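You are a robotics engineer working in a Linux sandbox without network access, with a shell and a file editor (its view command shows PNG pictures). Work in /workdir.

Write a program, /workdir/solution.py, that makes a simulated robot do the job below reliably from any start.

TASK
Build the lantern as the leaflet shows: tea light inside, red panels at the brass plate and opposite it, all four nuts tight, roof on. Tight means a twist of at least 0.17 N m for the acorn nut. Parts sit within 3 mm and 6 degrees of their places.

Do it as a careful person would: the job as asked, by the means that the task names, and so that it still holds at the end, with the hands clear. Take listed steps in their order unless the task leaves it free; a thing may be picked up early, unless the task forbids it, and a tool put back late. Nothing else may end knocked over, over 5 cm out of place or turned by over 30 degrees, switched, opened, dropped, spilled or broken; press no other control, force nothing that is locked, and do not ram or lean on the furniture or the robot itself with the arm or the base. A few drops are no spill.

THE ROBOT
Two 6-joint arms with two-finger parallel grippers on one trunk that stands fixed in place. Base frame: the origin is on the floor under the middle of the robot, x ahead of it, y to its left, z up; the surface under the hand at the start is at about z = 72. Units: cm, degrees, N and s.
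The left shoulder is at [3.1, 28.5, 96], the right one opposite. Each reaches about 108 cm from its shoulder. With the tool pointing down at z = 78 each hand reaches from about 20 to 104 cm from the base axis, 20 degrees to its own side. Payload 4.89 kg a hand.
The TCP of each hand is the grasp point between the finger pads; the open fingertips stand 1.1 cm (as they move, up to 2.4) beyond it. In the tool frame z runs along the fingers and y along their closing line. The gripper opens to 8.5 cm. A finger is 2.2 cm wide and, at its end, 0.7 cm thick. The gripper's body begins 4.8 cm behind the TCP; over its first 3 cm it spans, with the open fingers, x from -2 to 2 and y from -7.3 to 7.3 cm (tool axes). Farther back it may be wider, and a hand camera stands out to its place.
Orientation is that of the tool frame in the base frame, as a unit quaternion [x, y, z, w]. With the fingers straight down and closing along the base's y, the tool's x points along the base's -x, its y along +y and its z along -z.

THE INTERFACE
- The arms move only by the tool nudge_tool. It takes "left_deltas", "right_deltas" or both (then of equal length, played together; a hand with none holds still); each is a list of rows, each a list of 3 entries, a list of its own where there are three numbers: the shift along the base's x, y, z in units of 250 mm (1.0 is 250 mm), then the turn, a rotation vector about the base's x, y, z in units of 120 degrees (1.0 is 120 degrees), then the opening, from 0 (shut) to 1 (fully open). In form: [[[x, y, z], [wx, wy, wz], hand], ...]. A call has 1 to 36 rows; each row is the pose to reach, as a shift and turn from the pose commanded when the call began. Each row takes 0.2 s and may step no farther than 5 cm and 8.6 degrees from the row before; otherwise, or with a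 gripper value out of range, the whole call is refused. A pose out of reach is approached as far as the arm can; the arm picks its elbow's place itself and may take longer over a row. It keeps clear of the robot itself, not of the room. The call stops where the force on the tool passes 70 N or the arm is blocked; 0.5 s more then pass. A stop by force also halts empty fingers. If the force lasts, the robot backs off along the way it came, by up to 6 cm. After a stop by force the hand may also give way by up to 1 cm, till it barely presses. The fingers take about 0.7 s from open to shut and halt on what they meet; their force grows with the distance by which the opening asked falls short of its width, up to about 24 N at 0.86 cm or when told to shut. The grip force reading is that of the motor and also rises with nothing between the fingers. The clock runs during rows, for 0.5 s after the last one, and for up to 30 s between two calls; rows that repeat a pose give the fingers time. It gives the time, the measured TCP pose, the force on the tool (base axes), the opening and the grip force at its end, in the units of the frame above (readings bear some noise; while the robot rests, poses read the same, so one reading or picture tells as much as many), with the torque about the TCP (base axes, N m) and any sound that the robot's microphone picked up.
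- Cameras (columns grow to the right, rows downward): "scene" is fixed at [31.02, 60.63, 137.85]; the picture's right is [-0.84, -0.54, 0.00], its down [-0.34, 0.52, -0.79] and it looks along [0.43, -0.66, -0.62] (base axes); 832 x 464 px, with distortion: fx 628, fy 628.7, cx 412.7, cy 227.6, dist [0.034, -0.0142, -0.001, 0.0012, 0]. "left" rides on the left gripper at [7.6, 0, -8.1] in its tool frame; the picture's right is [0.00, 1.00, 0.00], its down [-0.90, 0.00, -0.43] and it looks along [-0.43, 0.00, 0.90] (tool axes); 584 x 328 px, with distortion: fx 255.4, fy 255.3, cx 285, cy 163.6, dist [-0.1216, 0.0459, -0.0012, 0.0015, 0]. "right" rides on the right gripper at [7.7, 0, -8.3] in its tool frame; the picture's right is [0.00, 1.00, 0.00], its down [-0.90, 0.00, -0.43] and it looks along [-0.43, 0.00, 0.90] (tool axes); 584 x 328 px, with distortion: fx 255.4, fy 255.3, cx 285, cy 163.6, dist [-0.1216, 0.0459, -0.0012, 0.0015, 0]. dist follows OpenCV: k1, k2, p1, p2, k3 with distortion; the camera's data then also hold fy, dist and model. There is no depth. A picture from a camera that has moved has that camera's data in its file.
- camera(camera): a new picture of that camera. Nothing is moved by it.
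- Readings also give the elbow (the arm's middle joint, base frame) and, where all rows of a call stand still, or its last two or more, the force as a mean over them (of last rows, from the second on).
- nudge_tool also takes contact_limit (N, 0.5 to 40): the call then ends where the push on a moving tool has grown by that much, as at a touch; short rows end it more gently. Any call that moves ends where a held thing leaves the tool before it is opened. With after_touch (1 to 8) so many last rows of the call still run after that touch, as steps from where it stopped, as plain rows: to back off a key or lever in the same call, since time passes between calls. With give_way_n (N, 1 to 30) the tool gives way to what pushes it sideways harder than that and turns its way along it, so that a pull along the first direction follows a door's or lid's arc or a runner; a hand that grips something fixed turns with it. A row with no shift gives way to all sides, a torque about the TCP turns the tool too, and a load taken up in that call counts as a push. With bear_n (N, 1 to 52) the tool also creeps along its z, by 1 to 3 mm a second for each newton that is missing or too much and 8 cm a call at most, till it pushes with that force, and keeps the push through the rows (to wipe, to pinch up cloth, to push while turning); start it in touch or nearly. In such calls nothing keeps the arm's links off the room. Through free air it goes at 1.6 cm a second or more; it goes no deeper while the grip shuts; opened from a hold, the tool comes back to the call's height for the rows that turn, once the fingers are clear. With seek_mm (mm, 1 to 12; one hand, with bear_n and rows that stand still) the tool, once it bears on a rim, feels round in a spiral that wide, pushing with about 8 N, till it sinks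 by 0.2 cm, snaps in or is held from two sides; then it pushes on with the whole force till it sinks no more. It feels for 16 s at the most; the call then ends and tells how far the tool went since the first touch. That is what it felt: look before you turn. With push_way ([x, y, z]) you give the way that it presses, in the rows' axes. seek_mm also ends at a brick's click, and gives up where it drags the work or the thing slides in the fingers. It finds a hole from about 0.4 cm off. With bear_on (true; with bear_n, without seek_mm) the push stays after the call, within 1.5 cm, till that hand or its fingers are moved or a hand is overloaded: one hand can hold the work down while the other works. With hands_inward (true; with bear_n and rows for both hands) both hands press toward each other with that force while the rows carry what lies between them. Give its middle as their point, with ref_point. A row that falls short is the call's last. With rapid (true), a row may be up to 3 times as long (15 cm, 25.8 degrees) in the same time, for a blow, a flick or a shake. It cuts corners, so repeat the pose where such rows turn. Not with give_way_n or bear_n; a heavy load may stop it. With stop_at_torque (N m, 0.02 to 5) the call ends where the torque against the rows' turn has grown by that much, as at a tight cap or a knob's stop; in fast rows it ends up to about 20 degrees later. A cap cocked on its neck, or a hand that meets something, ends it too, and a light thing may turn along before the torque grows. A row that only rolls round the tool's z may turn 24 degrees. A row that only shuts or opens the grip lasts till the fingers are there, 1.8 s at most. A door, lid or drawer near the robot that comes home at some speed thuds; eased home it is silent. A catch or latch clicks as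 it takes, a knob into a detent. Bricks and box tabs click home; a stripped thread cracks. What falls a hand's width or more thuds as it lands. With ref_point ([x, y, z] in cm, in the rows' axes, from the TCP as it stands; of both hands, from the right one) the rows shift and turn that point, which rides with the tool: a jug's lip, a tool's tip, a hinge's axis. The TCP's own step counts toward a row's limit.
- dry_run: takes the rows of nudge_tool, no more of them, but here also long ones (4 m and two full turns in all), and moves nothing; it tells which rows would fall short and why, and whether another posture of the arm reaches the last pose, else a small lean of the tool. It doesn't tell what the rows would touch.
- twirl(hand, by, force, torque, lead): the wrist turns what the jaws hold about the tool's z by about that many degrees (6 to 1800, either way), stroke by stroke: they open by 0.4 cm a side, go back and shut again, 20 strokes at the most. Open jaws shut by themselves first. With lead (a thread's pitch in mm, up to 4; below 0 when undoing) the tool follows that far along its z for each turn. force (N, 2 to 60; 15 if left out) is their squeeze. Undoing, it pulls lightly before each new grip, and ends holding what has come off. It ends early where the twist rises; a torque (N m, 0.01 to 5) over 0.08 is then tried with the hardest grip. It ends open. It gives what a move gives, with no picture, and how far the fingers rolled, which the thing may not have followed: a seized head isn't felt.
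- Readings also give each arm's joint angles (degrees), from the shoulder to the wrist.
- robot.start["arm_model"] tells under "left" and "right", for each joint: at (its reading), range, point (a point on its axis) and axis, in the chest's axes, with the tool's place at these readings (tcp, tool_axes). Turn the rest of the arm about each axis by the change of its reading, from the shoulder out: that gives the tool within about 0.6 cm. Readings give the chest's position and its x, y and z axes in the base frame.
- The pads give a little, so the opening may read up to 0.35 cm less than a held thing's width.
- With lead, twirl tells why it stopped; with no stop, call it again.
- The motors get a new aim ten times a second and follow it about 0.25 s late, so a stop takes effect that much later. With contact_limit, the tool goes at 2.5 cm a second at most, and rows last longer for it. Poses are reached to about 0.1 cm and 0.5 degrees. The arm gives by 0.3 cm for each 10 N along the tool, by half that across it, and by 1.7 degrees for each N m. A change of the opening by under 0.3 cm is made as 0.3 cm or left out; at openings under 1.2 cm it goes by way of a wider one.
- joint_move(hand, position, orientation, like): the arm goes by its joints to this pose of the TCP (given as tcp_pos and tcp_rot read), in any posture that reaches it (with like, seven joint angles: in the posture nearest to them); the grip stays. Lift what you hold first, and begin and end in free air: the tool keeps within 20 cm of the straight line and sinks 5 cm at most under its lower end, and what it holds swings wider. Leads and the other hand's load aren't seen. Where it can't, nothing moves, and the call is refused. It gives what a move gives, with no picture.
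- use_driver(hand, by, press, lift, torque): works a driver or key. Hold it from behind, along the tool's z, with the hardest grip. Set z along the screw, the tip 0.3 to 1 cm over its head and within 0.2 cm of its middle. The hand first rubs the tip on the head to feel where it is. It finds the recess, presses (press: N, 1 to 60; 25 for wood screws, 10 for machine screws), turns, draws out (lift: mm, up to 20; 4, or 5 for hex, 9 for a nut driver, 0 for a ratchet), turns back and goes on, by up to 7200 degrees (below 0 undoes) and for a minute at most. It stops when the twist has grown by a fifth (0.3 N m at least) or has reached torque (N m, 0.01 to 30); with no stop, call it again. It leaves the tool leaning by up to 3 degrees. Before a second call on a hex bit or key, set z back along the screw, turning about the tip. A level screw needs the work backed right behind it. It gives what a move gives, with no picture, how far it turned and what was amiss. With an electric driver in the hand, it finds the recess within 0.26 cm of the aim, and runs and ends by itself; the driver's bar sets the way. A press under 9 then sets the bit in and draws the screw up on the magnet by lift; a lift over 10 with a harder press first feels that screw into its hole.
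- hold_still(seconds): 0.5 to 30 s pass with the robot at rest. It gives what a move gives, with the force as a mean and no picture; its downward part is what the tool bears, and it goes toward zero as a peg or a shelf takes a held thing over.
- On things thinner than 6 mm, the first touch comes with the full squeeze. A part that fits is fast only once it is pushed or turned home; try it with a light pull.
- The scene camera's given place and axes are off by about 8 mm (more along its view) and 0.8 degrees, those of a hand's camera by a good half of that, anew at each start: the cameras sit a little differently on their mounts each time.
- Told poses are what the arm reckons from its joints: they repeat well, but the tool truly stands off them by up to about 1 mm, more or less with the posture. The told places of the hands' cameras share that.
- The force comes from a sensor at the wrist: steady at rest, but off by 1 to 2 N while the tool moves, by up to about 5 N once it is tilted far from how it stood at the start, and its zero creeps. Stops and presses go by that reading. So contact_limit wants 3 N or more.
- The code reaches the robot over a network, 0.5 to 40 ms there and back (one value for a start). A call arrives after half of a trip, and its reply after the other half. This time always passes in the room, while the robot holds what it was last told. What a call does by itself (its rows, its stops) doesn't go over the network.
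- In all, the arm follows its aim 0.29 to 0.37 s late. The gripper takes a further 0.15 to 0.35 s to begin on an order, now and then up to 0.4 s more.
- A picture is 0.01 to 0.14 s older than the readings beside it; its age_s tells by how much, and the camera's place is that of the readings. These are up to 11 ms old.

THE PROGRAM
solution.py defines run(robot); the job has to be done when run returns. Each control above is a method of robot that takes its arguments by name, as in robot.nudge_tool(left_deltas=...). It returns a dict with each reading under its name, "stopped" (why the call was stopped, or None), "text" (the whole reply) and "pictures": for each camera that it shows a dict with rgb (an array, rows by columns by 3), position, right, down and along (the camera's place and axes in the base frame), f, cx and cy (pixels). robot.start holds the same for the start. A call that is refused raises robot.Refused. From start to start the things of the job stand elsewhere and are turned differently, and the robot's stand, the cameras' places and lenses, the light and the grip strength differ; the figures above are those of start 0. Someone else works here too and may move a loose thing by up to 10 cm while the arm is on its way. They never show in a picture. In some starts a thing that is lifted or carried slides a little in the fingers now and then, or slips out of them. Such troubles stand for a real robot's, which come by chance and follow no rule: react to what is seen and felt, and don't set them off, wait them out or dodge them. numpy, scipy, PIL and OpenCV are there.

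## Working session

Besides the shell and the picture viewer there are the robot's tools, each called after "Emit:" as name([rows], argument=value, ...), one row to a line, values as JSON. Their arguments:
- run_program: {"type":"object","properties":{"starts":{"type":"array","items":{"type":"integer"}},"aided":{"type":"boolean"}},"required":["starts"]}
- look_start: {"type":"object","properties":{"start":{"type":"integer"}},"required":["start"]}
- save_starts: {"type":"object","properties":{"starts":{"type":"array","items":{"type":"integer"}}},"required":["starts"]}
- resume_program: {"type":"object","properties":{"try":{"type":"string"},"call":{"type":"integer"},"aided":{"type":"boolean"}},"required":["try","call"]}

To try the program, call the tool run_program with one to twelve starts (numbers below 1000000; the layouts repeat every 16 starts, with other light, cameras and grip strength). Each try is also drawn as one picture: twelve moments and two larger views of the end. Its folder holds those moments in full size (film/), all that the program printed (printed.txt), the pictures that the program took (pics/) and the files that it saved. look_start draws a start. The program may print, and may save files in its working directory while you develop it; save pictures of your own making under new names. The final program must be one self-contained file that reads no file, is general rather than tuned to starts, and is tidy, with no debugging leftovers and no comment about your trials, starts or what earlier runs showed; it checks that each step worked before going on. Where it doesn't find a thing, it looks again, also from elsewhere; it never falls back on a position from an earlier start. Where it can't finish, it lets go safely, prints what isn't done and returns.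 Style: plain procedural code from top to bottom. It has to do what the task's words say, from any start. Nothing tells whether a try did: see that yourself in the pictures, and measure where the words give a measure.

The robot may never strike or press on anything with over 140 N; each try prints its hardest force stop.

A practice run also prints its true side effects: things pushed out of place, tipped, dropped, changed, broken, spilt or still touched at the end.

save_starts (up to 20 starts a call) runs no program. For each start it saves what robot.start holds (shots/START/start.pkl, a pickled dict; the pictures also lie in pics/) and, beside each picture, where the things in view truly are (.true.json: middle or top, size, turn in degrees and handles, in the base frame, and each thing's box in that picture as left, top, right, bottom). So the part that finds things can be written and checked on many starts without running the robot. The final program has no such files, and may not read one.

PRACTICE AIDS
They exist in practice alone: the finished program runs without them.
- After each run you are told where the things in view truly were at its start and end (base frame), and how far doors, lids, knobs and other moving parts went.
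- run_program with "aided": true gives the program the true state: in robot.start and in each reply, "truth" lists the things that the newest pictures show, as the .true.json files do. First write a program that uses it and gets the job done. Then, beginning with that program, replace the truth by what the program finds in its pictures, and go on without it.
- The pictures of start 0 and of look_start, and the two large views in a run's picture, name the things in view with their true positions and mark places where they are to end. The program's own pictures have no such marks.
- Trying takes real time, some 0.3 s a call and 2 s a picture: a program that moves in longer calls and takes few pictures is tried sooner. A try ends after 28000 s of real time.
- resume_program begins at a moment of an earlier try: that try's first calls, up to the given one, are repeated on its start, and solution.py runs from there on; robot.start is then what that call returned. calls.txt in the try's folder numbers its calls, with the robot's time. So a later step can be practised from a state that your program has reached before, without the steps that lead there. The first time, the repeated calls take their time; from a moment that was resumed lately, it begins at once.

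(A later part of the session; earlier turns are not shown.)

```bash
cd /workdir; cat src/g_plan.py src/h_look.py
```

```text
# ------------------------------------------------------------------------------------- planning the moves

def grips_at(point, width, bites, turned=np.eye(4), pitches=range(-120, 121, 15), cost=0.0):
    """Ways to hold a part at a point: the fingertips reach a bite beyond it, and the tool may pitch about it."""
    return [{"pose": pose(point) @ turned @ pose(turn=pitch * Y) @ DOWN @ pose((side, 0, bite - tip_depth(width))),
             "point": np.array(point, float), "width": width,
             "cost": cost + abs(pitch) / 30 + 4 * (bites[0] - bite) + 2 * abs(side)}
            for pitch in pitches for bite in bites
            for side in ((0, -0.45, 0.45) if pitch and bite < 1 and width < 4 else (0,))]


def edge_grips(height, face, pitch):
    """Ways to hold a panel by its side edges, coming toward one of its faces."""
    bites = (np.array([0.6, 0.3, 0.08]) - 1.1 * abs(np.sin(np.radians(pitch)))) / np.cos(np.radians(pitch))
    return grips_at(height * Z, 8.3, bites, spin(90) @ pose(turn=90 * face * Y), [pitch],
                    8 + abs(height - 4.45) / 2 + abs(pitch) / 10)


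ALL_ROUND = range(-180, 180, 15)
TOP_GRIPS = grips_at((0, 0, 7.6), 0.3, (1.2,))
PANEL_GRIPS = (TOP_GRIPS
               + [grip for x, z in ((-2.9, 7.6), (2.9, 7.6), (-2.9, 4.5), (2.9, 4.5), (-2.9, 1.4), (2.9, 1.4), (0, 1.4))
                  for grip in grips_at((x, 0, z), 0.3, (1.0,), pitches=ALL_ROUND, cost=5)]
               + [grip for way in itertools.product((4.45, 3, 5.9, 1.5, 7.4), (-1, 1), (0, -20, 20, -35, 35))
                  for grip in edge_grips(*way)])
GRIPS = {
    "tea light": grips_at((0, 0, 1.25), 3.7, (0.4, 0.1), pitches=ALL_ROUND),
    "post": grips_at((0, 0, 8.0), 2.0, (1.4, 0.6, 0.2)) + grips_at((0, 0, 4.8), 2.0, (0.6, 0.2), cost=4),
    "red panel": PANEL_GRIPS,
    "green panel": PANEL_GRIPS,
    "frame": [grip for y in (-4.75, 4.75) for grip in grips_at((0, y, 0.4), 3.5, (0.9, 0.5, 0.2), pitches=(0, -15, 15))],
    "nut": grips_at((0, 0, 0.95), 2.4, (0.55, 0.3), pitches=ALL_ROUND)
    + grips_at((0, 0, 1.2), 2.4, (0.6, 0.3), pose(turn=90 * X), ALL_ROUND, 8)
    + grips_at((0, -0.07, 1.13), 2.6, (0.6, 0.3), pose(turn=45 * X), ALL_ROUND, 10),
    "roof": grips_at((0, 0, 4.2), 1.75, (1.0, 0.6)) + grips_at((0, 0, 0.7), 7.0, (0.4,), pitches=ALL_ROUND, cost=10),
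}

# How far above its place a part first meets what guides it.
ENTRIES = {"tea light": 0.6, "post": 11.1, "red panel": 9.0, "green panel": 9.0, "frame": 1.5, "nut": 0.7, "roof": 0.55}

# The tilts with which a part may be set down on the table, the most useful first.
RESTING_TILTS = {"tea light": (0, 15, 30, 90), "post": (0, 90), "red panel": (90,), "green panel": (90,), "frame": (0,),
                 "nut": (0, 12, 24, 45, 90, 123), "roof": (0, 15, 30, 90)}

# How far a route may swing back toward the robot and to one side.
DETOURS = ((0, 0), (8, 0), (18, 0), (0, 7), (0, -7), (10, 7), (10, -7), (20, 7), (20, -7))


def whim(size):
    """A random cost that grows with each setback, so that what failed is not tried again in the same way."""
    return STATE["random"].uniform(0, size * min(STATE["setbacks"], 6))


def equal_poses(kind, at, flips=False):
    """All poses that a part's symmetry doesn't tell from this one."""
    if not PARTS[kind]["period"]:
        at = at @ spin(np.degrees(np.arctan2(at[2, 1], at[2, 0])) if tilt_of(at) > 1 else -yaw_of(at))
    poses = [at @ spin(turn) for turn in range(0, 360, PARTS[kind]["period"] or 15)]
    if flips and kind in ("post", "frame"):
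        poses += [at @ pose(2 * PARTS[kind]["middle"] * Z, 180 * Y) for at in poses]
    return poses


def effort(hand, tool):
    """How awkward a pose is for an arm; infinite if it is out of reach."""
    spare = spare_reach(hand, tool) if tool[2, 2] < -0.5 else -10
    if spare < 0:
        return np.inf
    lean, yaw = lean_and_yaw(tool)
    return norm(lean) / 30 + (yaw / 100) ** 2 + max(0, 3 - spare) / 2 + abs(tool[1, 3] - SHOULDERS[hand][1]) / 20


def finger_room(hand, tool, width, others):
    """The opening with which the hand best comes to a grip and leaves it, and a cost for the tightness there."""
    best, shut = (None, np.inf), clearance(hand, tool, hand_boxes(width), others)
    for spare, cost in ((2.4, 0), (1.2, 1.5)) if shut > 0.04 else ():
        opening = min(width + spare, FULL_OPENING)
        rooms = [clearance(hand, tool @ pose(-back * Z), hand_boxes(opening), others) - 0.1 * back
                 for back in (0, 2, 5)]
        if min(rooms) > 0.04:
            best = min(best, (opening, cost + 15 * max(0, 0.35 - min(*rooms, shut))), key=lambda option: option[1])
    return best


def can_take_over(hand, kind, at, giving, others):
    """Whether a hand can grip the top of a panel that the other hand holds out, and then put it in its place."""
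    return any(effort(hand, at @ grip["pose"]) < np.inf and spare_reach(hand, at @ grip["pose"] @ pose(-5 * Z)) > 0
               and finger_room(hand, at @ grip["pose"], 0.3, giving)[1] < np.inf
               and best_target(hand, kind, grip, slot_targets(kind)[:1], others)["cost"] < np.inf
               for at in equal_poses(kind, at) for grip in TOP_GRIPS)


def best_target(hand, kind, grip, targets, others):
    """Where a part that is held in this way is best set down."""
    options = []
    for target in targets:
        suits = target["giver"] in (None, hand) and grip["width"] < target["widest"]
        for at in equal_poses(kind, target["at"]) if suits else ():
            tool = at @ grip["pose"]
            cost = target["cost"] + effort(hand, tool)
            if cost < np.inf:
                options.append((cost + effort(hand, shifted(tool, (target["entry"] + 2.5) * Z)), at, target))
    best, shape = {"cost": np.inf}, hand_boxes(grip["width"])
    for cost, at, target in sorted(options, key=lambda option: option[0])[:25]:
        if cost >= best["cost"]:
            break
        tool = at @ grip["pose"]
        opening, tightness = finger_room(hand, tool, grip["width"], others)
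        above = moved(shifted(tool, (target["entry"] + 1) * Z), shape)
        if cost + tightness < best["cost"] and gap(above, others) > 0.1:
            if not target["giver"] or can_take_over(OTHER[hand], kind, at, moved(tool, shape), others):
                best = {**target, "at": at, "opening": opening, "cost": cost + tightness}
    return best


def best_plan(thing, targets):
    """The best hand, grip and target for a thing, or None."""
    kind, others, ends = thing["kind"], obstacles(thing), {}
    grips = [grip for grip in GRIPS[kind]
             if gap(moved(grip["pose"], hand_boxes(min(grip["width"] + 1.2, FULL_OPENING))), PARTS[kind]["boxes"]) > 0]
    options = [(grip["cost"] + effort(hand, at @ grip["pose"]) + whim(1), hand, at, i)
               for hand in HANDS if hand != STATE["giver"]
               for at in equal_poses(kind, thing["at"], True) for i, grip in enumerate(grips)]
    best = {"cost": np.inf}
    for cost, hand, at, i in sorted(options, key=lambda option: option[0]):
        if cost >= best["cost"]:
            break
        if (hand, i) not in ends:
            ends[hand, i] = best_target(hand, kind, grips[i], targets, obstacles(thing, giver=False))
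        cost, tool = cost + ends[hand, i]["cost"], at @ grips[i]["pose"]
        reach = min(spare_reach(hand, tool @ pose(-5 * Z)), spare_reach(hand, shifted(tool, 3 * Z)))
        if cost < best["cost"] and reach > -0.5:
            opening, tightness = finger_room(hand, tool, grips[i]["width"], others)
            if cost + tightness < best["cost"]:
                best = {"cost": cost + tightness, "hand": hand, "at": at, "grip": grips[i], "opening": opening,
                        "target": ends[hand, i]}
    return best if best["cost"] < np.inf else None


def free_slots(kind):
    taken = [thing["slot"] for thing in STATE["things"] if thing["kind"] == kind]
    return [index for index in range(len(SLOTS[kind])) if index not in taken]


def resting_places(thing, tilt):
    """Places on the bare table before the board where a thing can be set down with a tilt."""
    kind, places = thing["kind"], []
    others = np.vstack([boxes_of(other) for other in STATE["things"] if other is not thing] + [NO_BOXES])
    for heading in range(0, 360, 90 if tilt else 360):
        turn = spin(heading) @ pose(turn=tilt * X) @ pose(-PARTS[kind]["middle"] * Z)
        spots = [STATE["bench"] @ pose((x, y, -0.9 - foot_of(kind, turn))) for x in (-21, -27) for y in (-12, 0, 12, -24, 24)]
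        places += [at @ turn for at in spots if gap(moved(at, column(6.5, -3, 5)), others) > 1][:3]
    return places


def target_at(at, entry=1.2, slot=None, cost=0.0, widest=FULL_OPENING, giver=None):
    """A place to bring a part to: its slot, a resting place, or where a giver holds it out to the other hand."""
    return {"at": at, "entry": entry, "slot": slot, "cost": cost, "widest": widest, "giver": giver}


def slot_targets(kind):
    return [target_at(STATE["base"] @ SLOTS[kind][slot], ENTRIES[kind], slot) for slot in free_slots(kind)]


def halfway_targets(thing, in_the_air):
    """Lists of places where a thing can wait for a better grip, the most useful first."""
    kind, bench = thing["kind"], STATE["bench"]
    if "panel" in kind:
        others = np.vstack([boxes_of(other) for other in STATE["things"] if other is not thing] + [NO_BOXES])
        racks = [bench @ pose((x, 26.5, 0), 90 * Z) for x in ROWS]
        yield [target_at(at, cost=distance(at, thing["at"]) / 15, widest=1) for at in racks
               if gap(moved(at, PARTS[kind]["boxes"]), others) > 1]
    if "panel" in kind and in_the_air:
        middle = (bench[0, 3] - 21, 0, bench[2, 3] + 12)
        yield [target_at(pose(middle, tilt * side * X) @ spin(turn) @ pose(-4.45 * Z), 0, cost=tilt / 10, giver=hand)
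               for hand, side in zip(HANDS, (1, -1)) for tilt, turn in ((45, 0), (45, 90), (85, 90))]
    for tilt in RESTING_TILTS[kind]:
        yield [target_at(at, cost=distance(at, thing["at"]) / 15) for at in resting_places(thing, tilt)]


def plan_for(thing):
    """Plans to put a thing in its place, or failing that to bring it to where it can be gripped better."""
    kind, slots = thing["kind"], slot_targets(thing["kind"])
    if kind == "nut":
        slots = sorted(slots, key=lambda slot: abs(slot["at"][0, 3] - thing["at"][0, 3])) if tilt_of(thing["at"]) < 5 else []
    for targets in itertools.chain([slots[:1]], halfway_targets(thing, not STATE["giver"])):
        plan = targets and best_plan(thing, targets)
        if plan:
            return plan
    return None


def elbow_room(thing, at, others):
    """How free a thing would lie at a pose: how far tall things are from it, and how well it is within reach."""
    middle = middle_of(thing["kind"], at)
    reach = max(spare_reach(hand, tool_pose(middle)) for hand in HANDS)
    space = moved(pose((*middle[:2], STATE["bench"][2, 3])), np.vstack([drum(radius, 3, 12) for radius in (4, 8)]))
    rooms = [gap(space[:4], others), gap(space[4:], others), gap(moved(at, PARTS[thing["kind"]]["boxes"]), others[2:])]
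    return sum(np.minimum(rooms, (2, 1, 1))) + min(reach, 2) / 2


def ways_out(thing, others):
    """Shifts along the bench that would bring a thing into the open, the most promising first."""
    start, ways = min(gap(boxes_of(thing), others[2:]), 0), []
    for way, length in itertools.product(flat(circle(1, 12), 0), (3, 6, 10)):
        passing = [shifted(thing["at"], way * step + 0.3 * Z) for step in np.arange(1, length + 1)]
        rubs = sum(max(0, start - gap(moved(at, PARTS[thing["kind"]]["boxes"]), others[2:])) for at in passing)
        if apply(inv(STATE["bench"]), passing[-1][:3, 3])[0] > -30:
            ways.append((elbow_room(thing, passing[-1], others) - 2 * rubs - length / 10 + whim(0.6), way * length))
    return [way for _, way in sorted(ways, key=lambda option: -option[0])]


def nudge_plan(thing):
    """A hand, the pose of its shut fingers behind or on top of a thing, their shift, and whether they are on top."""
    kind, at, others, fingers = thing["kind"], thing["at"], obstacles(thing), hand_boxes(0)
    middle, foot = middle_of(kind, at), foot_of(kind, at)
    tops = middle + (middle[2] - foot) * Z if kind == "post" and tilt_of(at) > 75 else []
    if "panel" in kind and abs(at[2, 1]) > 0.9:
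        tops = apply(at, [(x, 0, z) for x in (0, -2.6, 2.6) for z in (4.45, 1.7, 7.2)]) + 0.15 * Z
    turns = [tool_pose((0, 0, norm(lean) / 50), yaw, lean) @ pose(-tip_depth(0) * Z)
             for yaw in range(-90, 91, 45) for lean in flat([(0, 0), *circle(20, 4), *circle(38, 4)], 0)]
    for way in ways_out(thing, others)[:18]:
        spots = [(spot, True) for spot in np.reshape(tops, (-1, 3))]
        for height in {max(middle[2] - 1, foot + 0.12), max(middle[2] - 0.05, foot + 0.12)}:
            behind = ([*(middle - back * way / norm(way))[:2], height] for back in np.arange(1, 13, 0.4))
            spots.append((next(spot for spot in behind if gap(column(1.2, height, height + 9, spot), boxes_of(thing)) > 0.2), False))
        options = [(effort(hand, shifted(turn, spot)) + on_top, hand, shifted(turn, spot), on_top)
                   for hand, turn, (spot, on_top) in itertools.product(HANDS, turns, spots)]
        for cost, hand, tool, on_top in sorted(options, key=lambda option: option[0]):
            path = [shifted(tool, 3 * Z), tool, *between(tool, shifted(tool, way), 1.5)]
            if cost < np.inf and (on_top or gap(moved(tool, fingers), boxes_of(thing)) > 0.1) and all(
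                    spare_reach(hand, at) > 0 and clearance(hand, at, fingers, others) > 0.05 for at in path):
                return hand, tool, way, on_top
    raise Trouble(f"there is no way to get at the {kind}")


def within_reach(hand, tool):
    inward = (SHOULDERS[hand] - tool[:3, 3]) * (1, 1, 0)
    steps = (shifted(tool, step * inward / norm(inward)) for step in range(20))
    return next((at for at in steps if spare_reach(hand, at) > 0), tool)


def routes(hand, start, goal):
    """Ways from one pose to another: the straight one, then ever higher ones, and ones that swing out."""
    yield [goal]
    top = max(start[2, 3], goal[2, 3])
    for (back, aside), rise in itertools.product(DETOURS, (0, 2, 4, 7, 11, 16)):
        stations = [shifted(start, (-back, 0, top + rise - start[2, 3])),
                    shifted(goal, (-back, aside, top + rise - goal[2, 3]))]
        yield [*(within_reach(hand, at) for at in stations), goal]


def travel(hand, goal, held=None):
    """Moves a hand to a pose by the first route that keeps it and what it holds clear of everything.

    A nut is carried round the frame's window, not over it.
    """
    start, others = tool_of(hand), obstacles(held)
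    load = NO_BOXES if held is None else moved(held["in_hand"], PARTS[held["kind"]]["boxes"])
    shape = np.vstack([load, hand_boxes(STATE["opening"][hand] if held is None else held["grip"]["width"])])
    window = moved(STATE["bench"], column(3, 0, 50)) if held is not None and held["kind"] == "nut" else NO_BOXES

    def room(at):
        return min(clearance(hand, at, shape, others), max(gap(moved(at, load), window), 0.7))

    ends, best = [(at, room(at)) for at in (start, goal)], (-1.6, None)
    for route in routes(hand, start, goal):
        margin = 0
        for at in (at for a, b in zip([start, *route], route) for at in between(a, b, 1.2)):
            free, wanted = room(at), min(1.8 if held is None else 2.4, *(had + 0.25 * distance(at, end) for end, had in ends))
            touches = free < min(0.15, ends[0][1], ends[1][1]) - 0.1
            margin = -np.inf if touches else min(margin, free + 0.1 - wanted, spare_reach(hand, at) + 1)
            if margin <= best[0]:
                break
        best = max(best, (margin, route), key=lambda option: option[0])
        if margin >= 0:
            break
    if best[1] is None:
        raise Trouble("the hand has no clear way")
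    legs = [between(a, b, 3.0) for a, b in zip([start, *best[1]], best[1]) if norm(a - b) > 1e-6]
    stopped = legs and follow(hand, [at for leg in legs for at in leg + leg[-1:]])
    if stopped or distance(tool_of(hand), goal) > 1:
        raise Trouble(stopped or "the hand did not get there")


# ------------------------------------------------------------------------------------------ looking round

MOUNT = pose((7.68, 0, -8.33), -25.45 * Y) @ spin(90)
PARKED = {"left": tool_pose((48, 45, 104)), "right": tool_pose((48, -45, 104))}


def free_the_bench_for(hand):
    other = OTHER[hand]
    if other != STATE["giver"] and distance(tool_of(other), PARKED[other]) > 2:
        travel(other, PARKED[other])


def look_from(hand, tool):
    free_the_bench_for(hand)
    if STATE["opening"][hand] < FULL_OPENING and gap(moved(tool_of(hand), hand_boxes(FULL_OPENING)), obstacles()) > 0.5:
        set_opening(hand, FULL_OPENING)
    travel(hand, tool)
    if STATE["opening"][hand] < FULL_OPENING:
        set_opening(hand, FULL_OPENING)
    return take_view(hand)


def aimed_at(point, away, yaw, lean):
    """The tool's pose that has a point in the clear part of the picture, so far away."""
    tool = tool_pose((0, 0, 0), yaw, lean)
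    return shifted(tool, point - apply(tool @ MOUNT, away * np.array([0, -0.17, 0.985])))


def vantages(hand, points, away, count, thing=None):
    """Reachable poses that show some points well and from as different sides as can be."""
    middle, others, everything, options = points.mean(axis=0), obstacles(thing), obstacles(), []
    for yaw, sideways, forward in itertools.product((0, -45, 45, -90, 90), (0, -20, 20), (0, -18, -35, 18)):
        tool = aimed_at(middle, away, yaw, (sideways, forward, 0))
        cost, eye = effort(hand, tool), (tool @ MOUNT)[:3, 3]
        if cost < np.inf and clearance(hand, tool, hand_boxes(FULL_OPENING), everything) > 2:
            cost += 12 * hidden(eye, points, others[2:], 0.6).mean() + whim(0.5)
            if thing is not None and "panel" in thing["kind"]:
                cost += max(0, 45 - abs(90 - angle(eye - middle, thing["at"][:3, 1]))) / 3
            options.append((cost, tool, eye - middle))
    chosen = []

    def worth(option):
        apart = [angle(option[2], other[2]) + norm(turn_of(option[1] @ inv(other[1]))) / 4 for other in chosen]
        return min(apart + [60]) / 8 - option[0]

    while options and len(chosen) < count:
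        chosen.append(options.pop(max(range(len(options)), key=lambda i: worth(options[i]))))
    return sorted((option[1] for option in chosen), key=lambda tool: lean_and_yaw(tool)[1])


def overview(hand, stations):
    """Pictures of spots of the bench, given as x, y, the distance and the tool's yaw for the left hand."""
    side, views = 1 if hand == "left" else -1, []
    for x, y, away, yaw in stations:
        point = apply(STATE["bench"], (x, side * y, 0))
        tools = (aimed_at(point, away, side * yaw, forward * Y) for forward in (0, -10, -20, -30, -40))
        views += [look_from(hand, tool) for tool in itertools.islice((t for t in tools if spare_reach(hand, t) > 0), 1)]
    return views


def learn_pine(view):
    """Takes the colour of the pine board, the largest bright and warm thing in a picture, as the camera's measure."""
    pixels = view["rgb"].reshape(-1, 3) + 1
    warm, yellow = np.log(pixels[:, 0] / pixels[:, 1]), np.log(pixels[:, 1] / pixels[:, 2])
    pixels = pixels[(warm > 0) & (warm < 0.3) & (yellow > 0.12) & (yellow < 0.42) & (warm + yellow > 0.2)]
    STATE["pine"][view["hand"]] = np.median(pixels[pixels[:, 1] > 0.72 * np.percentile(pixels[:, 1], 90)], axis=0)


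def find_base():
    views = []
    for stations in ([(-10, 8, 44, 0), (2, -8, 44, 0), (6, 12, 44, 0)], [(-20, 0, 48, 0), (10, -20, 46, 30), (10, 25, 46, -30)]):
        views += overview("right", stations)
        learn_pine(views[0])
        found = [fit("base", at, views, play=(2, 2, 2, 0, 0, 10), reaches=(12, 8, 6, 4, 3, 3))
                 for at in likely_poses("base", views, True, 5)]
        solid = [(at, share) for at, share in found if share > 0.3 and colour_share(views, "walnut", apply(at, flat(circle(2), 1.8))) > 0.6]
        if solid:
            at = max(solid, key=lambda result: result[1])[0]
            STATE["bench"] = at @ spin(-90 * round(yaw_of(at) / 90))
            return views
    raise Trouble("the lantern's base is not to be seen")


def colour_share(views, colour, points):
    """How much of a colour the pictures show at some points."""
    return np.mean(np.concatenate([sample(colour_map(view, colour), project(view, points)[None])[0][in_sight(view, points, NO_BOXES)]
                                   for view in views] + [[0]]))


def calibrate(hand, views):
    """Finds how a camera truly sits on its hand, and where the base stands, from pictures of the base."""
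    outline = apply(STATE["bench"], np.vstack([flat(6.6 * CORNERS, 1.9), flat(RODS, 12.4)]))
    for away in (27, 31):
        views = views + [look_from(hand, tool) for tool in vantages(hand, outline - 3 * Z, away, 7)]
        STATE["mount_error"][hand] = np.eye(4)
        at, share = fit("base", STATE["bench"], views, play=(2, 2, 1, 0, 0, 5), reaches=(18, 14, 10, 7, 5, 3, 2, 2), mount=True)
        if share > 0.55:
            STATE["bench"] = at
            return views
    raise Trouble(f"the {hand} camera's pictures of the base don't agree")


def find_brass_plate(views):
    sides = [STATE["bench"] @ spin(turn) for turn in (0, 90, 180, 270)]
    plate = flat([(-5.95, y) for y in np.linspace(-1.5, 1.5, 7)], 1.8)
    shares = [colour_share(views, "brass", apply(at, plate)) for at in sides]
    if max(shares) < 0.25:
        raise Trouble("the brass plate is not to be seen")
    STATE["base"] = sides[np.argmax(shares)]


def follow_base(views):
    """Where the pictures show that the base has moved, the board and the parts in the lantern have moved with it."""
    blockers = np.vstack([NO_BOXES, *map(boxes_of, STATE["things"])])
    stayed = fit("base", STATE["base"], views, blockers, (0.05, 0.05, 0.01, 0, 0, 0.3), (3, 2))[1]
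    at, share = fit("base", STATE["base"], views, blockers, (2, 2, 0.01, 0, 0, 8), (16, 12, 8, 5, 3, 2, 2))
    if share > max(stayed + 0.1, 0.3):
        change = at @ inv(STATE["base"])
        STATE["base"], STATE["bench"] = at, change @ STATE["bench"]
        for thing in STATE["things"]:
            thing["at"] = change @ thing["at"]
        for view in views:
            view.pop("cells", None)


def survey(needed):
    """Finds all loose things anew. Where one of the needed kind is missing, it looks again from elsewhere."""
    rounds = ([(-22, 14, 36, 0), (-8, 30, 36, 0), (2, 22, 34, 70), (6, 16, 34, 0), (2, 12, 36, -60)],
              [(-28, 30, 30, 40), (-28, 4, 30, -40), (-6, 36, 28, -50), (10, 30, 28, 0), (14, 8, 28, -70), (0, 0, 30, 80)])
    views, former = [], [thing for thing in STATE["things"] if thing["slot"] is None]
    for stations in rounds:
        views += overview("left", stations) + overview("right", stations)
        STATE["things"] = [thing for thing in STATE["things"] if thing["slot"] is not None]
        follow_base(views)
        for upright in (True, False):
            for kind in ("frame", "roof", "red panel", "green panel", "post", "tea light", "nut"):
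                search(kind, views, upright, former)
        if not missing(needed):
            return


def inspect(thing):
    """Fits a thing to close pictures, and returns these."""
    kind = thing["kind"]
    corners = PARTS[kind]["hulls"][0][0]
    points = apply(thing["at"], corners[corners[:, 2] > 0.3])
    points += middle_of(kind, thing["at"]) - points.mean(axis=0) if "panel" in kind or kind == "post" else 0
    hand, away = min(HANDS, key=lambda hand: norm(points[0] - SHOULDERS[hand]) - 8 * (hand == STATE["hand"])), 15 + 0.9 * np.ptp(corners, axis=0).max()
    for farther in (0, 4, 8):
        tools = vantages(hand, points, away + farther, 3 if kind == "nut" else 2, thing)
        if len(tools) > 1:
            views = [look_from(hand, tool) for tool in tools]
            at, share = best_fit(kind, look_alikes(kind, thing["at"]), views, thing)
            if share > 0.4:
                thing["at"], STATE["hand"] = at, hand
                return views
            break
    raise Trouble(f"the {kind} is not where it was")
```

```bash
cd /workdir; cat src/i_job.py; cat src/z_dev.py; cat s1.py; cat lg.sh
```

```text
# --------------------------------------------------------------------------------------- handling the parts

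def feel_toward(hand, goal, step=0.4, limit=6):
    """Moves gently till the hand touches something. Returns how far it is left from the goal."""
    stopped = move(hand, goal, step=step, contact_limit=limit)
    if stopped and "as much as was asked" not in stopped:
        raise Trouble(stopped)
    return distance(tool_of(hand), goal)


def pull_on(hand):
    """The downward force on the tool, read at rest."""
    stopped = follow(hand, [tool_of(hand)], rest=2)
    if stopped:
        raise Trouble(stopped)
    return -reading(hand, "ft_force")[2]


def holds(hand, grip):
    return reading(hand, "opening") > max(grip["width"] - 0.45, 0.12)


def check_grip(hand, kind, grip):
    if not holds(hand, grip) or reading(hand, "opening") > grip["width"] + 0.45:
        raise Trouble(f"the {kind} is not between the fingers")


def reach_over_edges(hand, tool, others):
    """Brings the jaws round a thing that they hardly span: one finger goes down first and pushes it along a little."""
    tip = tip_depth(FULL_OPENING)
    side = max((-1, 1), key=lambda side: gap(moved(tool @ pose((0, 0.5 * side, -0.3)), hand_boxes(FULL_OPENING)), others))
    finger = pose((0, side * FULL_OPENING / 2, tip))

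    def hooked(out, roll, depth):
        return tool @ pose((0, side * out, depth)) @ finger @ pose(turn=side * roll * X) @ inv(finger)

    move(hand, hooked(0.35, 7, -2), step=1)
    depth = 0.3 - feel_toward(hand, hooked(0.35, 7, 0.3), 0.12, 3)
    move(hand, hooked(-0.22, 7, depth), step=0.2)
    move(hand, hooked(-0.22, 3.5, depth), hooked(-0.22, 0, depth))


def lift(hand, thing, rise, zero, opening):
    """Lifts a held thing. If it is stuck, or brings the lantern along, it is put back and let go."""
    start = tool_of(hand)
    thing["at"] = start @ thing["in_hand"]
    most = 2.5 if at_the_lantern(thing) else 6
    for height, limit in ((0.7, 20), (max(rise, 1.2), most + 3.5)):
        short = feel_toward(hand, within_reach(hand, shifted(start, height * Z)), 0.4, limit)
        if short > 0.5 or pull_on(hand) > zero + most:
            feel_toward(hand, start, 0.3, 12)
            let_go(hand, thing, opening)
            raise Trouble(f"the {thing['kind']} is stuck")


def pick(thing, plan, views):
    hand, grip, kind = plan["hand"], plan["grip"], thing["kind"]
    free_the_bench_for(hand)
    set_opening(hand, plan["opening"])
    travel(hand, plan["at"] @ grip["pose"] @ pose(-5 * Z))
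    zero, view, blockers = pull_on(hand), take_view(hand), obstacles(thing)[2:]
    at, _ = fit(kind, plan["at"], views + [view] * 2, blockers, (0.3, 0.3, 0.03, 0.3, 0.3, 3), (5, 3, 2, 2))
    if fit(kind, at, [view], blockers, (0.1, 0.1, 0.1, 1, 1, 1), (3, 3))[1] < 0.25:
        raise Trouble(f"the {kind} has been moved")
    tool = at @ grip["pose"]
    if grip["width"] > FULL_OPENING - 0.5:
        reach_over_edges(hand, tool, obstacles(thing))
    elif feel_toward(hand, tool @ pose(-2.5 * Z), 0.5) > 0.3 or feel_toward(hand, tool, 0.25, 5) > 0.3:
        raise Trouble(f"the fingers met something on their way to the {kind}")
    set_opening(hand, max(grip["width"] - 1.5, 0))
    check_grip(hand, kind, grip)
    if STATE["giver"]:
        let_go(STATE["giver"], thing, FULL_OPENING)
    in_hand = inv(tool_of(hand)) @ at
    thing.update(grip=grip, in_hand=shifted(in_hand, -apply(in_hand, grip["point"])[1] * Y))
    STATE["held"] = hand, thing
    rises = (rise for rise in np.arange(1.5, 13, 0.5)
             if gap(moved(shifted(at, rise * Z), PARTS[kind]["boxes"]), obstacles(thing)) > 0.6)
    lift(hand, thing, next(rises, 3), zero, plan["opening"])


def nudge(thing):
    """Brings a thing that can't be gripped where it lies into the open, with the shut fingers and little force."""
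    hand, tool, way, on_top = nudge_plan(thing)
    free_the_bench_for(hand)
    set_opening(hand, 0)
    travel(hand, shifted(tool, 3 * Z))
    touched = feel_toward(hand, shifted(tool, -0.8 * on_top * Z), 0.1, 3) > 0.1
    if touched:
        shift(hand, (-0.08 if on_top else 0.12) * Z)
    start = tool_of(hand)
    feel_toward(hand, shifted(start, way), 0.3, 4.5 if on_top else 3.5)
    thing["at"] = shifted(thing["at"], tool_of(hand)[:3, 3] - start[:3, 3])
    shift(hand, 3 * Z - 0.3 * way / norm(way), step=1)


def hand_over(thing, plan):
    """Holds a thing out, and takes it with the other hand. Returns that hand's plan."""
    giver = plan["hand"]
    travel(giver, plan["target"]["at"] @ inv(thing["in_hand"]), thing)
    check_grip(giver, thing["kind"], thing["grip"])
    thing["at"], STATE["giver"] = tool_of(giver) @ thing["in_hand"], giver
    plan = plan_for(thing)
    if plan is None:
        raise Trouble(f"the other hand can't take the {thing['kind']}")
    pick(thing, plan, [])
    free_the_bench_for(plan["hand"])
    return plan


def line_up(hand, thing, target):
    """Looks how the thing sits in the hand and where its target is now. Returns the tool's pose for the target."""
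    kind, tool, view = thing["kind"], tool_of(hand), take_view(hand)
    check_grip(hand, kind, thing["grip"])
    guess, others = tool @ thing["in_hand"], obstacles(thing)
    turn = 10 if kind == "roof" else 0.5
    found = [fit(kind, guess, [view], others[2:], play, pivot=guess @ pose(thing["grip"]["point"]))
             for play in ((0.05, 0.2, 0.5, 0.3, 1, turn), (0.4, 0.2, 1, 0.5, 12, turn))]
    at, share = found[int(found[1][1] > found[0][1] + 0.1)]
    if share > 0.3:
        thing["in_hand"] = inv(tool) @ at
    goal = target["at"]
    if target["slot"] is not None:
        blockers = np.vstack([moved(at, PARTS[kind]["boxes"])] + [boxes_of(t) for t in STATE["things"] if t is not thing])
        base, share = fit("base", STATE["base"], [view], blockers, (0.1, 0.1, 0.01, 0, 0, 0.7), (4, 3, 2, 2))
        if share > 0.25:
            goal = base @ inv(STATE["base"]) @ goal
    return goal @ inv(thing["in_hand"])


def lower_into_place(hand, thing, seat, entry):
    """Lowers a held part gently, and tries a little to each side where it catches. Returns whether it went home.

    A long part may have slid down in the fingers unseen, so it may be home while the hand is still too high.
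    """
    height = entry
    for poke in flat(np.vstack([(0, 0), circle(0.16, 8), circle(0.32, 8)]), 0):
        feel_toward(hand, shifted(seat, poke + (max(height, entry) + 0.8) * Z), 0.3, 4)
        if feel_toward(hand, shifted(seat, poke + (entry - 0.8) * Z), 0.06, 3) < 0.2:
            feel_toward(hand, shifted(seat, poke - 0.6 * Z), 0.22 if entry > 2 else 0.1, 5)
        check_grip(hand, thing["kind"], thing["grip"])
        height = tool_of(hand)[2, 3] - seat[2, 3]
        if height < min(2.6, entry / 2):
            return True
        if height < entry - 1.5:
            return False
    return False


def put(hand, thing, target):
    kind, threaded = thing["kind"], thing["kind"] == "nut" and target["slot"] is not None
    hover = shifted(target["at"] @ inv(thing["in_hand"]), (target["entry"] + 2.5) * Z)
    travel(hand, hover, thing)
    zero = pull_on(hand)
    for _ in range(3):
        seat = line_up(hand, thing, target)
        if start_thread(hand, thing, seat, zero) if threaded else lower_into_place(hand, thing, seat, target["entry"]):
            let_go(hand, thing, target["opening"])
            thing["slot"] = target["slot"] if threaded else None
            return
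        lift(hand, thing, hover[2, 3] - tool_of(hand)[2, 3], zero, target["opening"])
    raise Trouble(f"the {kind} does not go into its place")


def let_go(hand, thing, opening):
    thing["at"] = tool_of(hand) @ thing["in_hand"]
    set_opening(hand, opening)
    STATE["held"] = STATE["giver"] = None
    move(hand, tool_of(hand) @ pose(-5 * Z), step=1)


def seated_slot(thing):
    """The free place that a thing sits in, or None. A nut counts as soon as it is on a rod."""
    kind = thing["kind"]
    for index, at in itertools.product(free_slots(kind), equal_poses(kind, thing["at"], True)):
        error = inv(STATE["base"] @ SLOTS[kind][index]) @ at
        off = middle_of(kind, error) - PARTS[kind]["middle"] * Z
        if kind == "nut" and norm(off[:2]) < 0.6 and -0.5 < off[2] < 1.2:
            return index
        turn = norm(turn_of(error)) if PARTS[kind]["period"] else tilt_of(error)
        if norm(off[:2]) < 0.45 and abs(off[2]) < 0.3 and turn < 6:
            return index
    return None


# ------------------------------------------------------------------------------------------------ the nuts

# The twist that a nut has to withstand, and the least that will do where the pads keep slipping before that.
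FIRM_TWIST, LEAST_TWIST = 0.23, 0.19
NUT_OPENING = 4.2


def round_about(point, tool, degrees):
    return pose(point, degrees * Z) @ shifted(tool, -point)


def arc(point, tool, degrees, step=7.5):
    return [round_about(point, tool, turn) for turn in np.linspace(0, degrees, int(abs(degrees) / step + 1.99))[1:]]


def can_turn_nut(hand, tool, others):
    return spare_reach(hand, shifted(tool, 2 * Z)) > 0 and clearance(hand, tool, hand_boxes(2.4), others) > 0.15


def start_thread(hand, nut, seat, zero):
    """Sets a held nut on its rod and turns it. Returns whether it then stands a light pull."""
    move(hand, shifted(seat, 1.7 * Z), step=0.5)
    feel_toward(hand, seat, 0.1, 4)
    point, others = (tool_of(hand) @ nut["in_hand"])[:3, 3], obstacles(nut)
    path = list(itertools.takewhile(lambda tool: can_turn_nut(hand, tool, others), arc(point, tool_of(hand), -240)))
    if path:
        follow(hand, path, stop_at_torque=0.15)
    check_grip(hand, "nut", nut["grip"])
    start = tool_of(hand)
    for height in np.arange(0.1, 0.75, 0.1):
        move(hand, shifted(start, height * Z))
        if pull_on(hand) > zero + 2:
            move(hand, shifted(start, (height - 0.1) * Z))
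            return True
    return False


def stroke_plan(nut):
    """The hand, the first pose and the angle of the longest and most upright strokes that turn a nut."""
    place, others, best = (STATE["base"] @ SLOTS["nut"][nut["slot"]])[:3, 3], obstacles(nut), (np.inf,)
    grips = grips_at((0, 0, 0.95), 2.4, (0.6, 0.45, 0.3), pitches=(0, 8, -8, 16, -16, 24, -24, 32, -32))
    for hand, grip in itertools.product(HANDS, grips):
        first, span = None, 0
        for yaw in range(120, -121, -15) if grip["cost"] < best[0] else ():
            tool = pose(place, yaw * Z) @ grip["pose"]
            if not can_turn_nut(hand, tool, others):
                first = None
                continue
            first, span = (tool, 0) if first is None else (first, span + 15)
            if span and span % 45 == 0:
                cost = 2 * grip["cost"] + 400 / span + effort(hand, first) / 4 + (hand != STATE["hand"]) / 2
                best = min(best, (cost, hand, first, span), key=lambda option: option[0])
    if len(best) == 1:
        raise Trouble("no hand can turn the nut")
    return best[1:]


def stroke(hand, point, first, span, step, **options):
    """Grips a nut, turns it, lets go and turns back. Returns whether the twist ended the turn."""
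    stopped = follow(hand, [tool_of(hand)] + arc(point, first, -span, step), 0, **options)
    if stopped and "torque grew" not in stopped or not 2.0 < reading(hand, "opening") < 2.9:
        raise Trouble(stopped or "the nut is not between the fingers")
    set_opening(hand, NUT_OPENING)
    made = lean_and_yaw(first)[1] - lean_and_yaw(tool_of(hand))[1]
    follow(hand, arc(point, first, -made, 20)[-2::-1] + [first], rest=1, rapid=True)
    return bool(stopped)


def tighten(nut):
    """Runs a nut down its rod till it withstands the twist twice running, and looks whether it is down.

    The wrist springs back a little at such a stop, so the last strokes go on slowly while the pads slip.
    """
    hand, first, span = stroke_plan(nut)
    seat, stops = STATE["base"] @ SLOTS["nut"][nut["slot"]], 0
    free_the_bench_for(hand)
    set_opening(hand, NUT_OPENING)
    travel(hand, shifted(first, 2 * Z) @ pose(-2 * Z))
    if feel_toward(hand, first, 0.3) > 0.3:
        raise Trouble("the fingers met something on their way to the nut")
    for turned in range(0, 4200, span):
        twist = FIRM_TWIST if turned < 3200 else LEAST_TWIST
        stops = stops + 1 if stroke(hand, seat[:3, 3], first, span, 7.5, stop_at_torque=twist) else 0
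        if stops == 2:
            break
    for _ in range(0, 135, span):
        stroke(hand, seat[:3, 3], first, min(span, 135), 3)
    move(hand, tool_of(hand) @ pose(-5 * Z), step=1)
    nut["at"] = seat
    inspect(nut)
    if stops < 2 or nut["at"][2, 3] > seat[2, 3] + 0.3:
        raise Trouble("the nut does not come tight")


# ------------------------------------------------------------------------------------------------- the job

def advance(kind):
    """Brings one more part of a kind into its place."""
    loose = [thing for thing in STATE["things"] if thing["kind"] == kind and thing["slot"] is None]
    if not loose:
        raise Trouble(f"no {kind} is to be seen")
    loose.sort(key=lambda thing: (not at_the_lantern(thing), thing["at"][0, 3]))
    thing = loose[STATE["setbacks"] // 2 % len(loose)]
    for _ in range(8):
        views = inspect(thing)
        thing["slot"] = seated_slot(thing)
        if thing["slot"] is None:
            plan = plan_for(thing)
            if plan is None:
                nudge(thing)
                raise Trouble(f"the {kind} had to be nudged into the open")
            pick(thing, plan, views)
            if plan["target"]["giver"]:
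                plan = hand_over(thing, plan)
            put(plan["hand"], thing, plan["target"])
        if thing["slot"] is not None:
            break
    else:
        raise Trouble(f"the {kind} does not stay in its place")
    if kind == "nut":
        try:
            tighten(thing)
        except Trouble:
            thing["slot"] = None
            raise


def set_aside(hand, thing):
    """Sets a held thing down in a free place, or failing that right below the hand."""
    try:
        free_the_bench_for(hand)
        for targets in halfway_targets(thing, False):
            target = best_target(hand, thing["kind"], thing["grip"], targets, obstacles(thing))
            if target["cost"] < np.inf:
                put(hand, thing, target)
                return
    except Trouble as trouble:
        print(f"Setback: {trouble}.")
    if holds(hand, thing["grip"]):
        shift(hand, -25 * Z, step=0.5, contact_limit=4)
        let_go(hand, thing, thing["grip"]["width"] + 1.2)


def withdraw(hand):
    if tool_of(hand)[2, 3] < STATE["bench"][2, 3] + 20:
        set_opening(hand, max(STATE["opening"][hand], reading(hand, "opening") + 1.2))
        move(hand, tool_of(hand) @ pose(-4 * Z), step=1)
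        move(hand, within_reach(hand, placed(tool_of(hand), [*tool_of(hand)[:2, 3], STATE["bench"][2, 3] + 21])), step=2)


def make_safe():
    """Sets down what a hand still holds, and brings both hands up clear of the bench."""
    holder, thing = STATE["held"] or (None, None)
    for hand in sorted(HANDS, key=lambda hand: hand == holder):
        if hand == holder and holds(hand, thing["grip"]):
            STATE["giver"] = None
            set_aside(hand, thing)
        withdraw(hand)
    STATE["held"] = STATE["giver"] = None


def get_bearings():
    views = calibrate("right", find_base())
    left = overview("left", [(-10, 8, 44, 0), (2, 20, 40, 0)])
    learn_pine(left[0])
    find_brass_plate(views + calibrate("left", left))


def build():
    """Puts in all parts in the leaflet's order. After a setback it looks round anew and tries again."""
    lost = True
    for kind in SLOTS:
        while free_slots(kind):
            try:
                if lost:
                    survey(kind)
                advance(kind)
                STATE["setbacks"], lost = 0, False
            except Trouble as trouble:
                print(f"Setback: {trouble}.")
                STATE["setbacks"], lost = STATE["setbacks"] + 1, True
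                if STATE["setbacks"] > 11:
                    raise
                make_safe()


def run(robot):
    STATE.update(robot=robot, reply=robot.start, opening=dict.fromkeys(HANDS, FULL_OPENING), held=None, giver=None, hand="right",
                 mount_error={hand: np.eye(4) for hand in HANDS}, pine={}, bench=pose((76, 0, 73)), things=[],
                 setbacks=0, random=np.random.default_rng(0))
    try:
        get_bearings()
        build()
        print("The lantern is built.")
    except Trouble as trouble:
        make_safe()
        print(f"Stopped: {trouble}. Not in place: {', '.join(kind for kind in SLOTS if free_slots(kind))}.")
    for hand in HANDS:
        with contextlib.suppress(Trouble):
            travel(hand, PARKED[hand])


# ======== development hooks (not part of the final file)
import os, pickle, time, traceback, functools
np.set_printoptions(precision=2, suppress=True, linewidth=200)
DEV = {"views": [], "truth": [], "depth": 0, "t0": time.time()}
KIND = {'acorn nut': ('nut', 1.2), 'electric tea light': ('tea light', 1.85), 'grooved post': ('post', 4.8), 'star panel': ('red panel', 4.45),
        'tree panel': ('green panel', 4.45), 'lantern roof': ('roof', 2.5), 'top frame': ('frame', .4), 'lantern base': ('base', 6.15)}
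def log(*a):
    with open('log.txt', 'a') as f: print(f"[{STATE['reply']['time_s']:.0f}s c{DEV.get('calls',0)} v{len(DEV['views'])}]" + ' ' * DEV['depth'], *a, file=f)
def vs_truth(kind, at):
    c = apply(at, dict(KIND.values())[kind] * Z)
    T = [t for t in DEV['truth'] if KIND.get(t['name'], [0])[0] == kind]
    out = f"{c} tilt {tilt_of(at):.0f} yaw {yaw_of(at):.1f}"
    if T:
        t = min(T, key=lambda t: norm(c - t['centre'])); out += f" err {c - t['centre']} true tilt {t['tilt']} yaw {t['yaw']}"
    return out
def tp(T):
    l, y = lean_and_yaw(T); return f"{T[:3,3]} yaw {y:.0f} lean {l[:2].round(0)}"
class Spy:
    def __init__(s, robot): s.r = robot; s.start = robot.start; s.Refused = robot.Refused
    def __getattr__(s, name):
        def call(**k):
            r = getattr(s.r, name)(**k); DEV['calls'] = DEV.get('calls', 0) + 1
            if 'truth' in r and name == 'camera': DEV['truth'] = r['truth']
            if name == 'camera': DEV['pic'] = r['pictures'][k['camera']]
            elif 'leant on' in r['text']: log('LEANT', [l for l in r['text'].split('\n') if 'leant' in l])
            elif 'crack' in r['text']: log('CRACK', r['text'][:300])
            elif r['stopped']:
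                h = 'left' if 'left_deltas' in k else 'right'; STATE['reply'] = r
                log('  >', *(f'{a[:7]}={b}' for a, b in k.items() if 'deltas' not in a and a != 'push_way'), str(r['stopped']).split('): ')[-1].split(';')[0].replace('the force on the tool changed by as much as was asked', 'touch')[:70], tp(tool_of(h)), 'F', reading(h, 'ft_force'), 'T', reading(h, 'ft_torque'), 'o', reading(h, 'opening'))
            return r
        return call
def hook(name, after=None, before=None):
    f = globals()[name]
    @functools.wraps(f)
    def g(*a, **k):
        if before: before(*a, **k)
        t = time.process_time(); r = f(*a, **k); DEV['dt'] = time.process_time() - t
        if after: after(r, *a, **k)
        return r
    globals()[name] = g
def snapshot():
    return {k: pickle.loads(pickle.dumps(v)) for k, v in STATE.items() if k not in ('robot', 'reply')}
def _view(w, hand):
    DEV['views'].append(dict(hand=hand, pic=DEV['pic'], truth=DEV['truth'], tag=DEV.get('tag', ''), call=DEV['calls'], state=snapshot(),
                             reply={k: v for k, v in STATE['reply'].items() if k not in ('pictures', 'truth')}))
hook('take_view', _view)
for n in ('calibrate', 'survey', 'inspect', 'pick', 'line_up'): hook(n, before=lambda *a, n=n, **k: DEV.update(tag=n))
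hook('calibrate', lambda r, h, v: log('calibrated', h, vs_truth('base', STATE['bench']), STATE['mount_error'][h][:3, 3], turn_of(STATE['mount_error'][h]), 'pine', STATE['pine'][h]))
hook('survey', lambda r, k: log('survey', f"{DEV['dt']:.0f}s", 'missing', [k for k in SLOTS if missing(k)], '; '.join(f"{t['kind']} {middle_of(t['kind'],t['at']).round(1)} t{tilt_of(t['at']):.0f}" for t in STATE['things'] if t['slot'] is None)))
hook('inspect', lambda r, t: log('inspected', t['kind'], r[0]['hand'], f"q {DEV['q']:.2f}", vs_truth(t['kind'], t['at']), 'slot', seated_slot(t)))
hook('best_fit', lambda r, *a: DEV.update(q=r[1]))
hook('nudge_plan', lambda r, t: log('nudge', r[0], tp(r[1]), r[2], r[3], f"{DEV['dt']:.1f}s"))
def _ny(p):
    T = [t for t in STATE['reply'].get('truth', ()) if t['name'] == 'acorn nut' and norm(t['centre'] - p) < 3]
    return T and f"{T[0]['yaw']:.0f}"
hook('stroke', lambda r, h, p, f, s, st, **k: DEV.setdefault('tw', []).append(f"{_ny(p)}{'!' * r}{'s' * (st < 5)}"))
hook('follow_base', lambda r, v: norm(DEV['b0'] - STATE['base']) > 1e-6 and log('BASE MOVED', (STATE['base'] - DEV['b0'])[:3, 3], yaw_of(STATE['base'])), lambda v: DEV.update(b0=STATE['base']))
hook('plan_for', lambda p, t: log('NO PLAN') if p is None else log('plan', f"{DEV['dt']:.1f}s", p['hand'], f"cost {p['cost']:.1f} w {p['grip']['width']} o {p['opening']:.1f}/{p['target']['opening']:.1f}", tp(p['at'] @ p['grip']['pose']), '-> slot', p['target']['slot'], p['target']['giver'] or '', tp(p['target']['at'] @ p['grip']['pose'])))
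hook('pick', lambda r, t, p, v: log('picked', 'o', reading(p['hand'], 'opening'), 'grip', reading(p['hand'], 'gripper_force')))
hook('line_up', lambda r, h, t, g: log('lined', vs_truth(t['kind'], tool_of(h) @ t['in_hand']), '| moved in hand', (tool_of(h) @ (t['in_hand'] - DEV['ih']))[:3, 3], f"bq {DEV.get('bq', 0):.2f}", 'target shift', (r @ t['in_hand'] - g['at'])[:3, 3]), lambda h, t, g: DEV.update(ih=t['in_hand']))
hook('stroke_plan', lambda r, n: log('strokes', r[0], tp(r[1]), r[2], f"{DEV['dt']:.1f}s"))
hook('tighten', lambda r, n: log('tight', ' '.join(DEV.pop('tw', []))))
def _trouble(self, text): Exception.__init__(self, text); log('TROUBLE', text, '<', ' < '.join(f.name for f in traceback.extract_stack()[-2:-9:-1] if f.name != 'g'))
Trouble.__init__ = _trouble
SCEN = {}
_travel, _free_slots = travel, free_slots
def travel(hand, goal, held=None):
    todo = held is not None and DEV.pop('final', 0) and DEV['scen'].get('drop', {}).get(held['kind'])
    part = todo.pop(0) if todo else None
    if part is None: return _travel(hand, goal, held)
    real = globals()['follow']
    def cut(hand, path, **k):
        globals()['follow'] = real; n = max(2, int(len(path) * part)); real(hand, path[:n])
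        log('DEV DROP', held['kind'], 'from', middle_of(held['kind'], tool_of(hand) @ held['in_hand']))
        set_opening(hand, min(8.5, held['grip']['width'] + .6)); set_opening(hand, 0); return 'dev drop'
    globals()['follow'] = cut
    return _travel(hand, goal, held)
hook('put', before=lambda h, t, g: DEV.update(final=g['slot'] is not None))
def free_slots(kind): return [] if kind in DEV['scen'].get('skip', ()) else _free_slots(kind)
hook('reach_over_edges', lambda r, h, t, o: log('over edges', tp(tool_of(h)), 'planned', tp(t), 'F', reading(h, 'ft_force')))
hook('start_thread', lambda r, h, n, s, z: log('thread', r, 'dz', (tool_of(h) - s)[:3, 3], 'F', reading(h, 'ft_force')))
hook('set_aside', before=lambda h, t: log('set aside', t['kind']))
_fit = fit
def fit(kind, *a, **k):
    r = _fit(kind, *a, **k)
    if kind == 'base': DEV['bq'] = r[1]
    return r
def resumed(name, index, robot):
    STATE.update(pickle.load(open(f'/workdir/runs/{name}/views.pkl', 'rb'))[index]['state']); STATE.update(robot=robot, reply=robot.start)
_run = run
def run(robot):
    DEV['scen'] = SCEN.get(int(os.getcwd().split('start')[-1]), {}); STATE['reply'] = robot.start; log('scenario', DEV['scen'], os.getcwd())
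    try: (globals().get('dev_run') or _run)(Spy(robot))
    except Exception: log('CRASH', traceback.format_exc())
    finally:
        log('end', f"{time.time() - DEV['t0']:.0f}s real"); pickle.dump(DEV['views'], open('views.pkl', 'wb'))
P = ('red panel', 'green panel'); L = ('frame', 'nut', 'roof'); N = None; T = 'tea light'
SCEN = {12: dict(skip=(T, *P, 'roof')), 9: dict(skip=(T, *P, 'roof')), 48: dict(skip=(T, *P, 'roof'), drop={'nut': [.7, N, .4]}),
        1: dict(skip=(T, *L), drop={'red panel': [.55, N, .3, N], 'green panel': [.3, N, .7]}),
        66: dict(skip=(T, *L), drop={'red panel': [.65, .8, N, .9, .1, N], 'green panel': [.5, .7, N, .8]}),
        69: dict(skip=(T, *L), drop={'red panel': [.25, .7, N, .6, N], 'green panel': [.85, .1, N, .65, .5]}),
        78: dict(skip=(T, *L), drop={'red panel': [.1, .5, N, .75, N], 'green panel': [.7, .35, N, .55, .9]}),
        76: dict(skip=(T, *L), drop={'red panel': [.6, N, .7, N], 'green panel': [.2, .6, N, .75]}),
        67: dict(skip=(*P, *L), drop={'post': [.2, .9, N, .6, N, .45, .75, N, .85, .1]}),
        70: dict(skip=(*P, *L, 'post'), drop={T: [.3, .6, .9, .5, .75, .15, .4, .8]}),
        75: dict(skip=(T, *P, 'nut'), drop={'frame': [.15, .7, .9, .45], 'roof': [.3, .7, .9, .55]}),
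        71: dict(skip=(T, *P, 'roof'), drop={'nut': [.3, N, .85, N, .6, N, .95]})}
#!/bin/bash
# lg.sh run from_s to_s : compact log
awk -v a=${2:-0} -v b=${3:-99999} '{t=substr($1,2)+0} t>=a && t<=b' runs/$1/log.txt | grep -v "stop_at=0.12 None\|  > contact=[45] touch\|  > stop_at=0.15 None\|^.\{,22\}tight$" | sed -e 's/; the commanded pose.*//' -e 's/ < .*//' -e 's/  */ /g' -e 's/\[ /[/g' -e 's/ \]/]/g' -e 's/-0\.\([] ]\)/0\1/g' -e 's/ 0\.\([] ]\)/ 0\1/g' -e 's/\[0\. /[0 /g' -e 's/ lean \[0 0\]//g' -e 's/ yaw [-0-9.]* err/ err/' -e 's/\(true tilt [0-9]*\) yaw [-0-9.]*/\1/' -e 's/ target shift.*//' | cut -c1-${4:-170}
```

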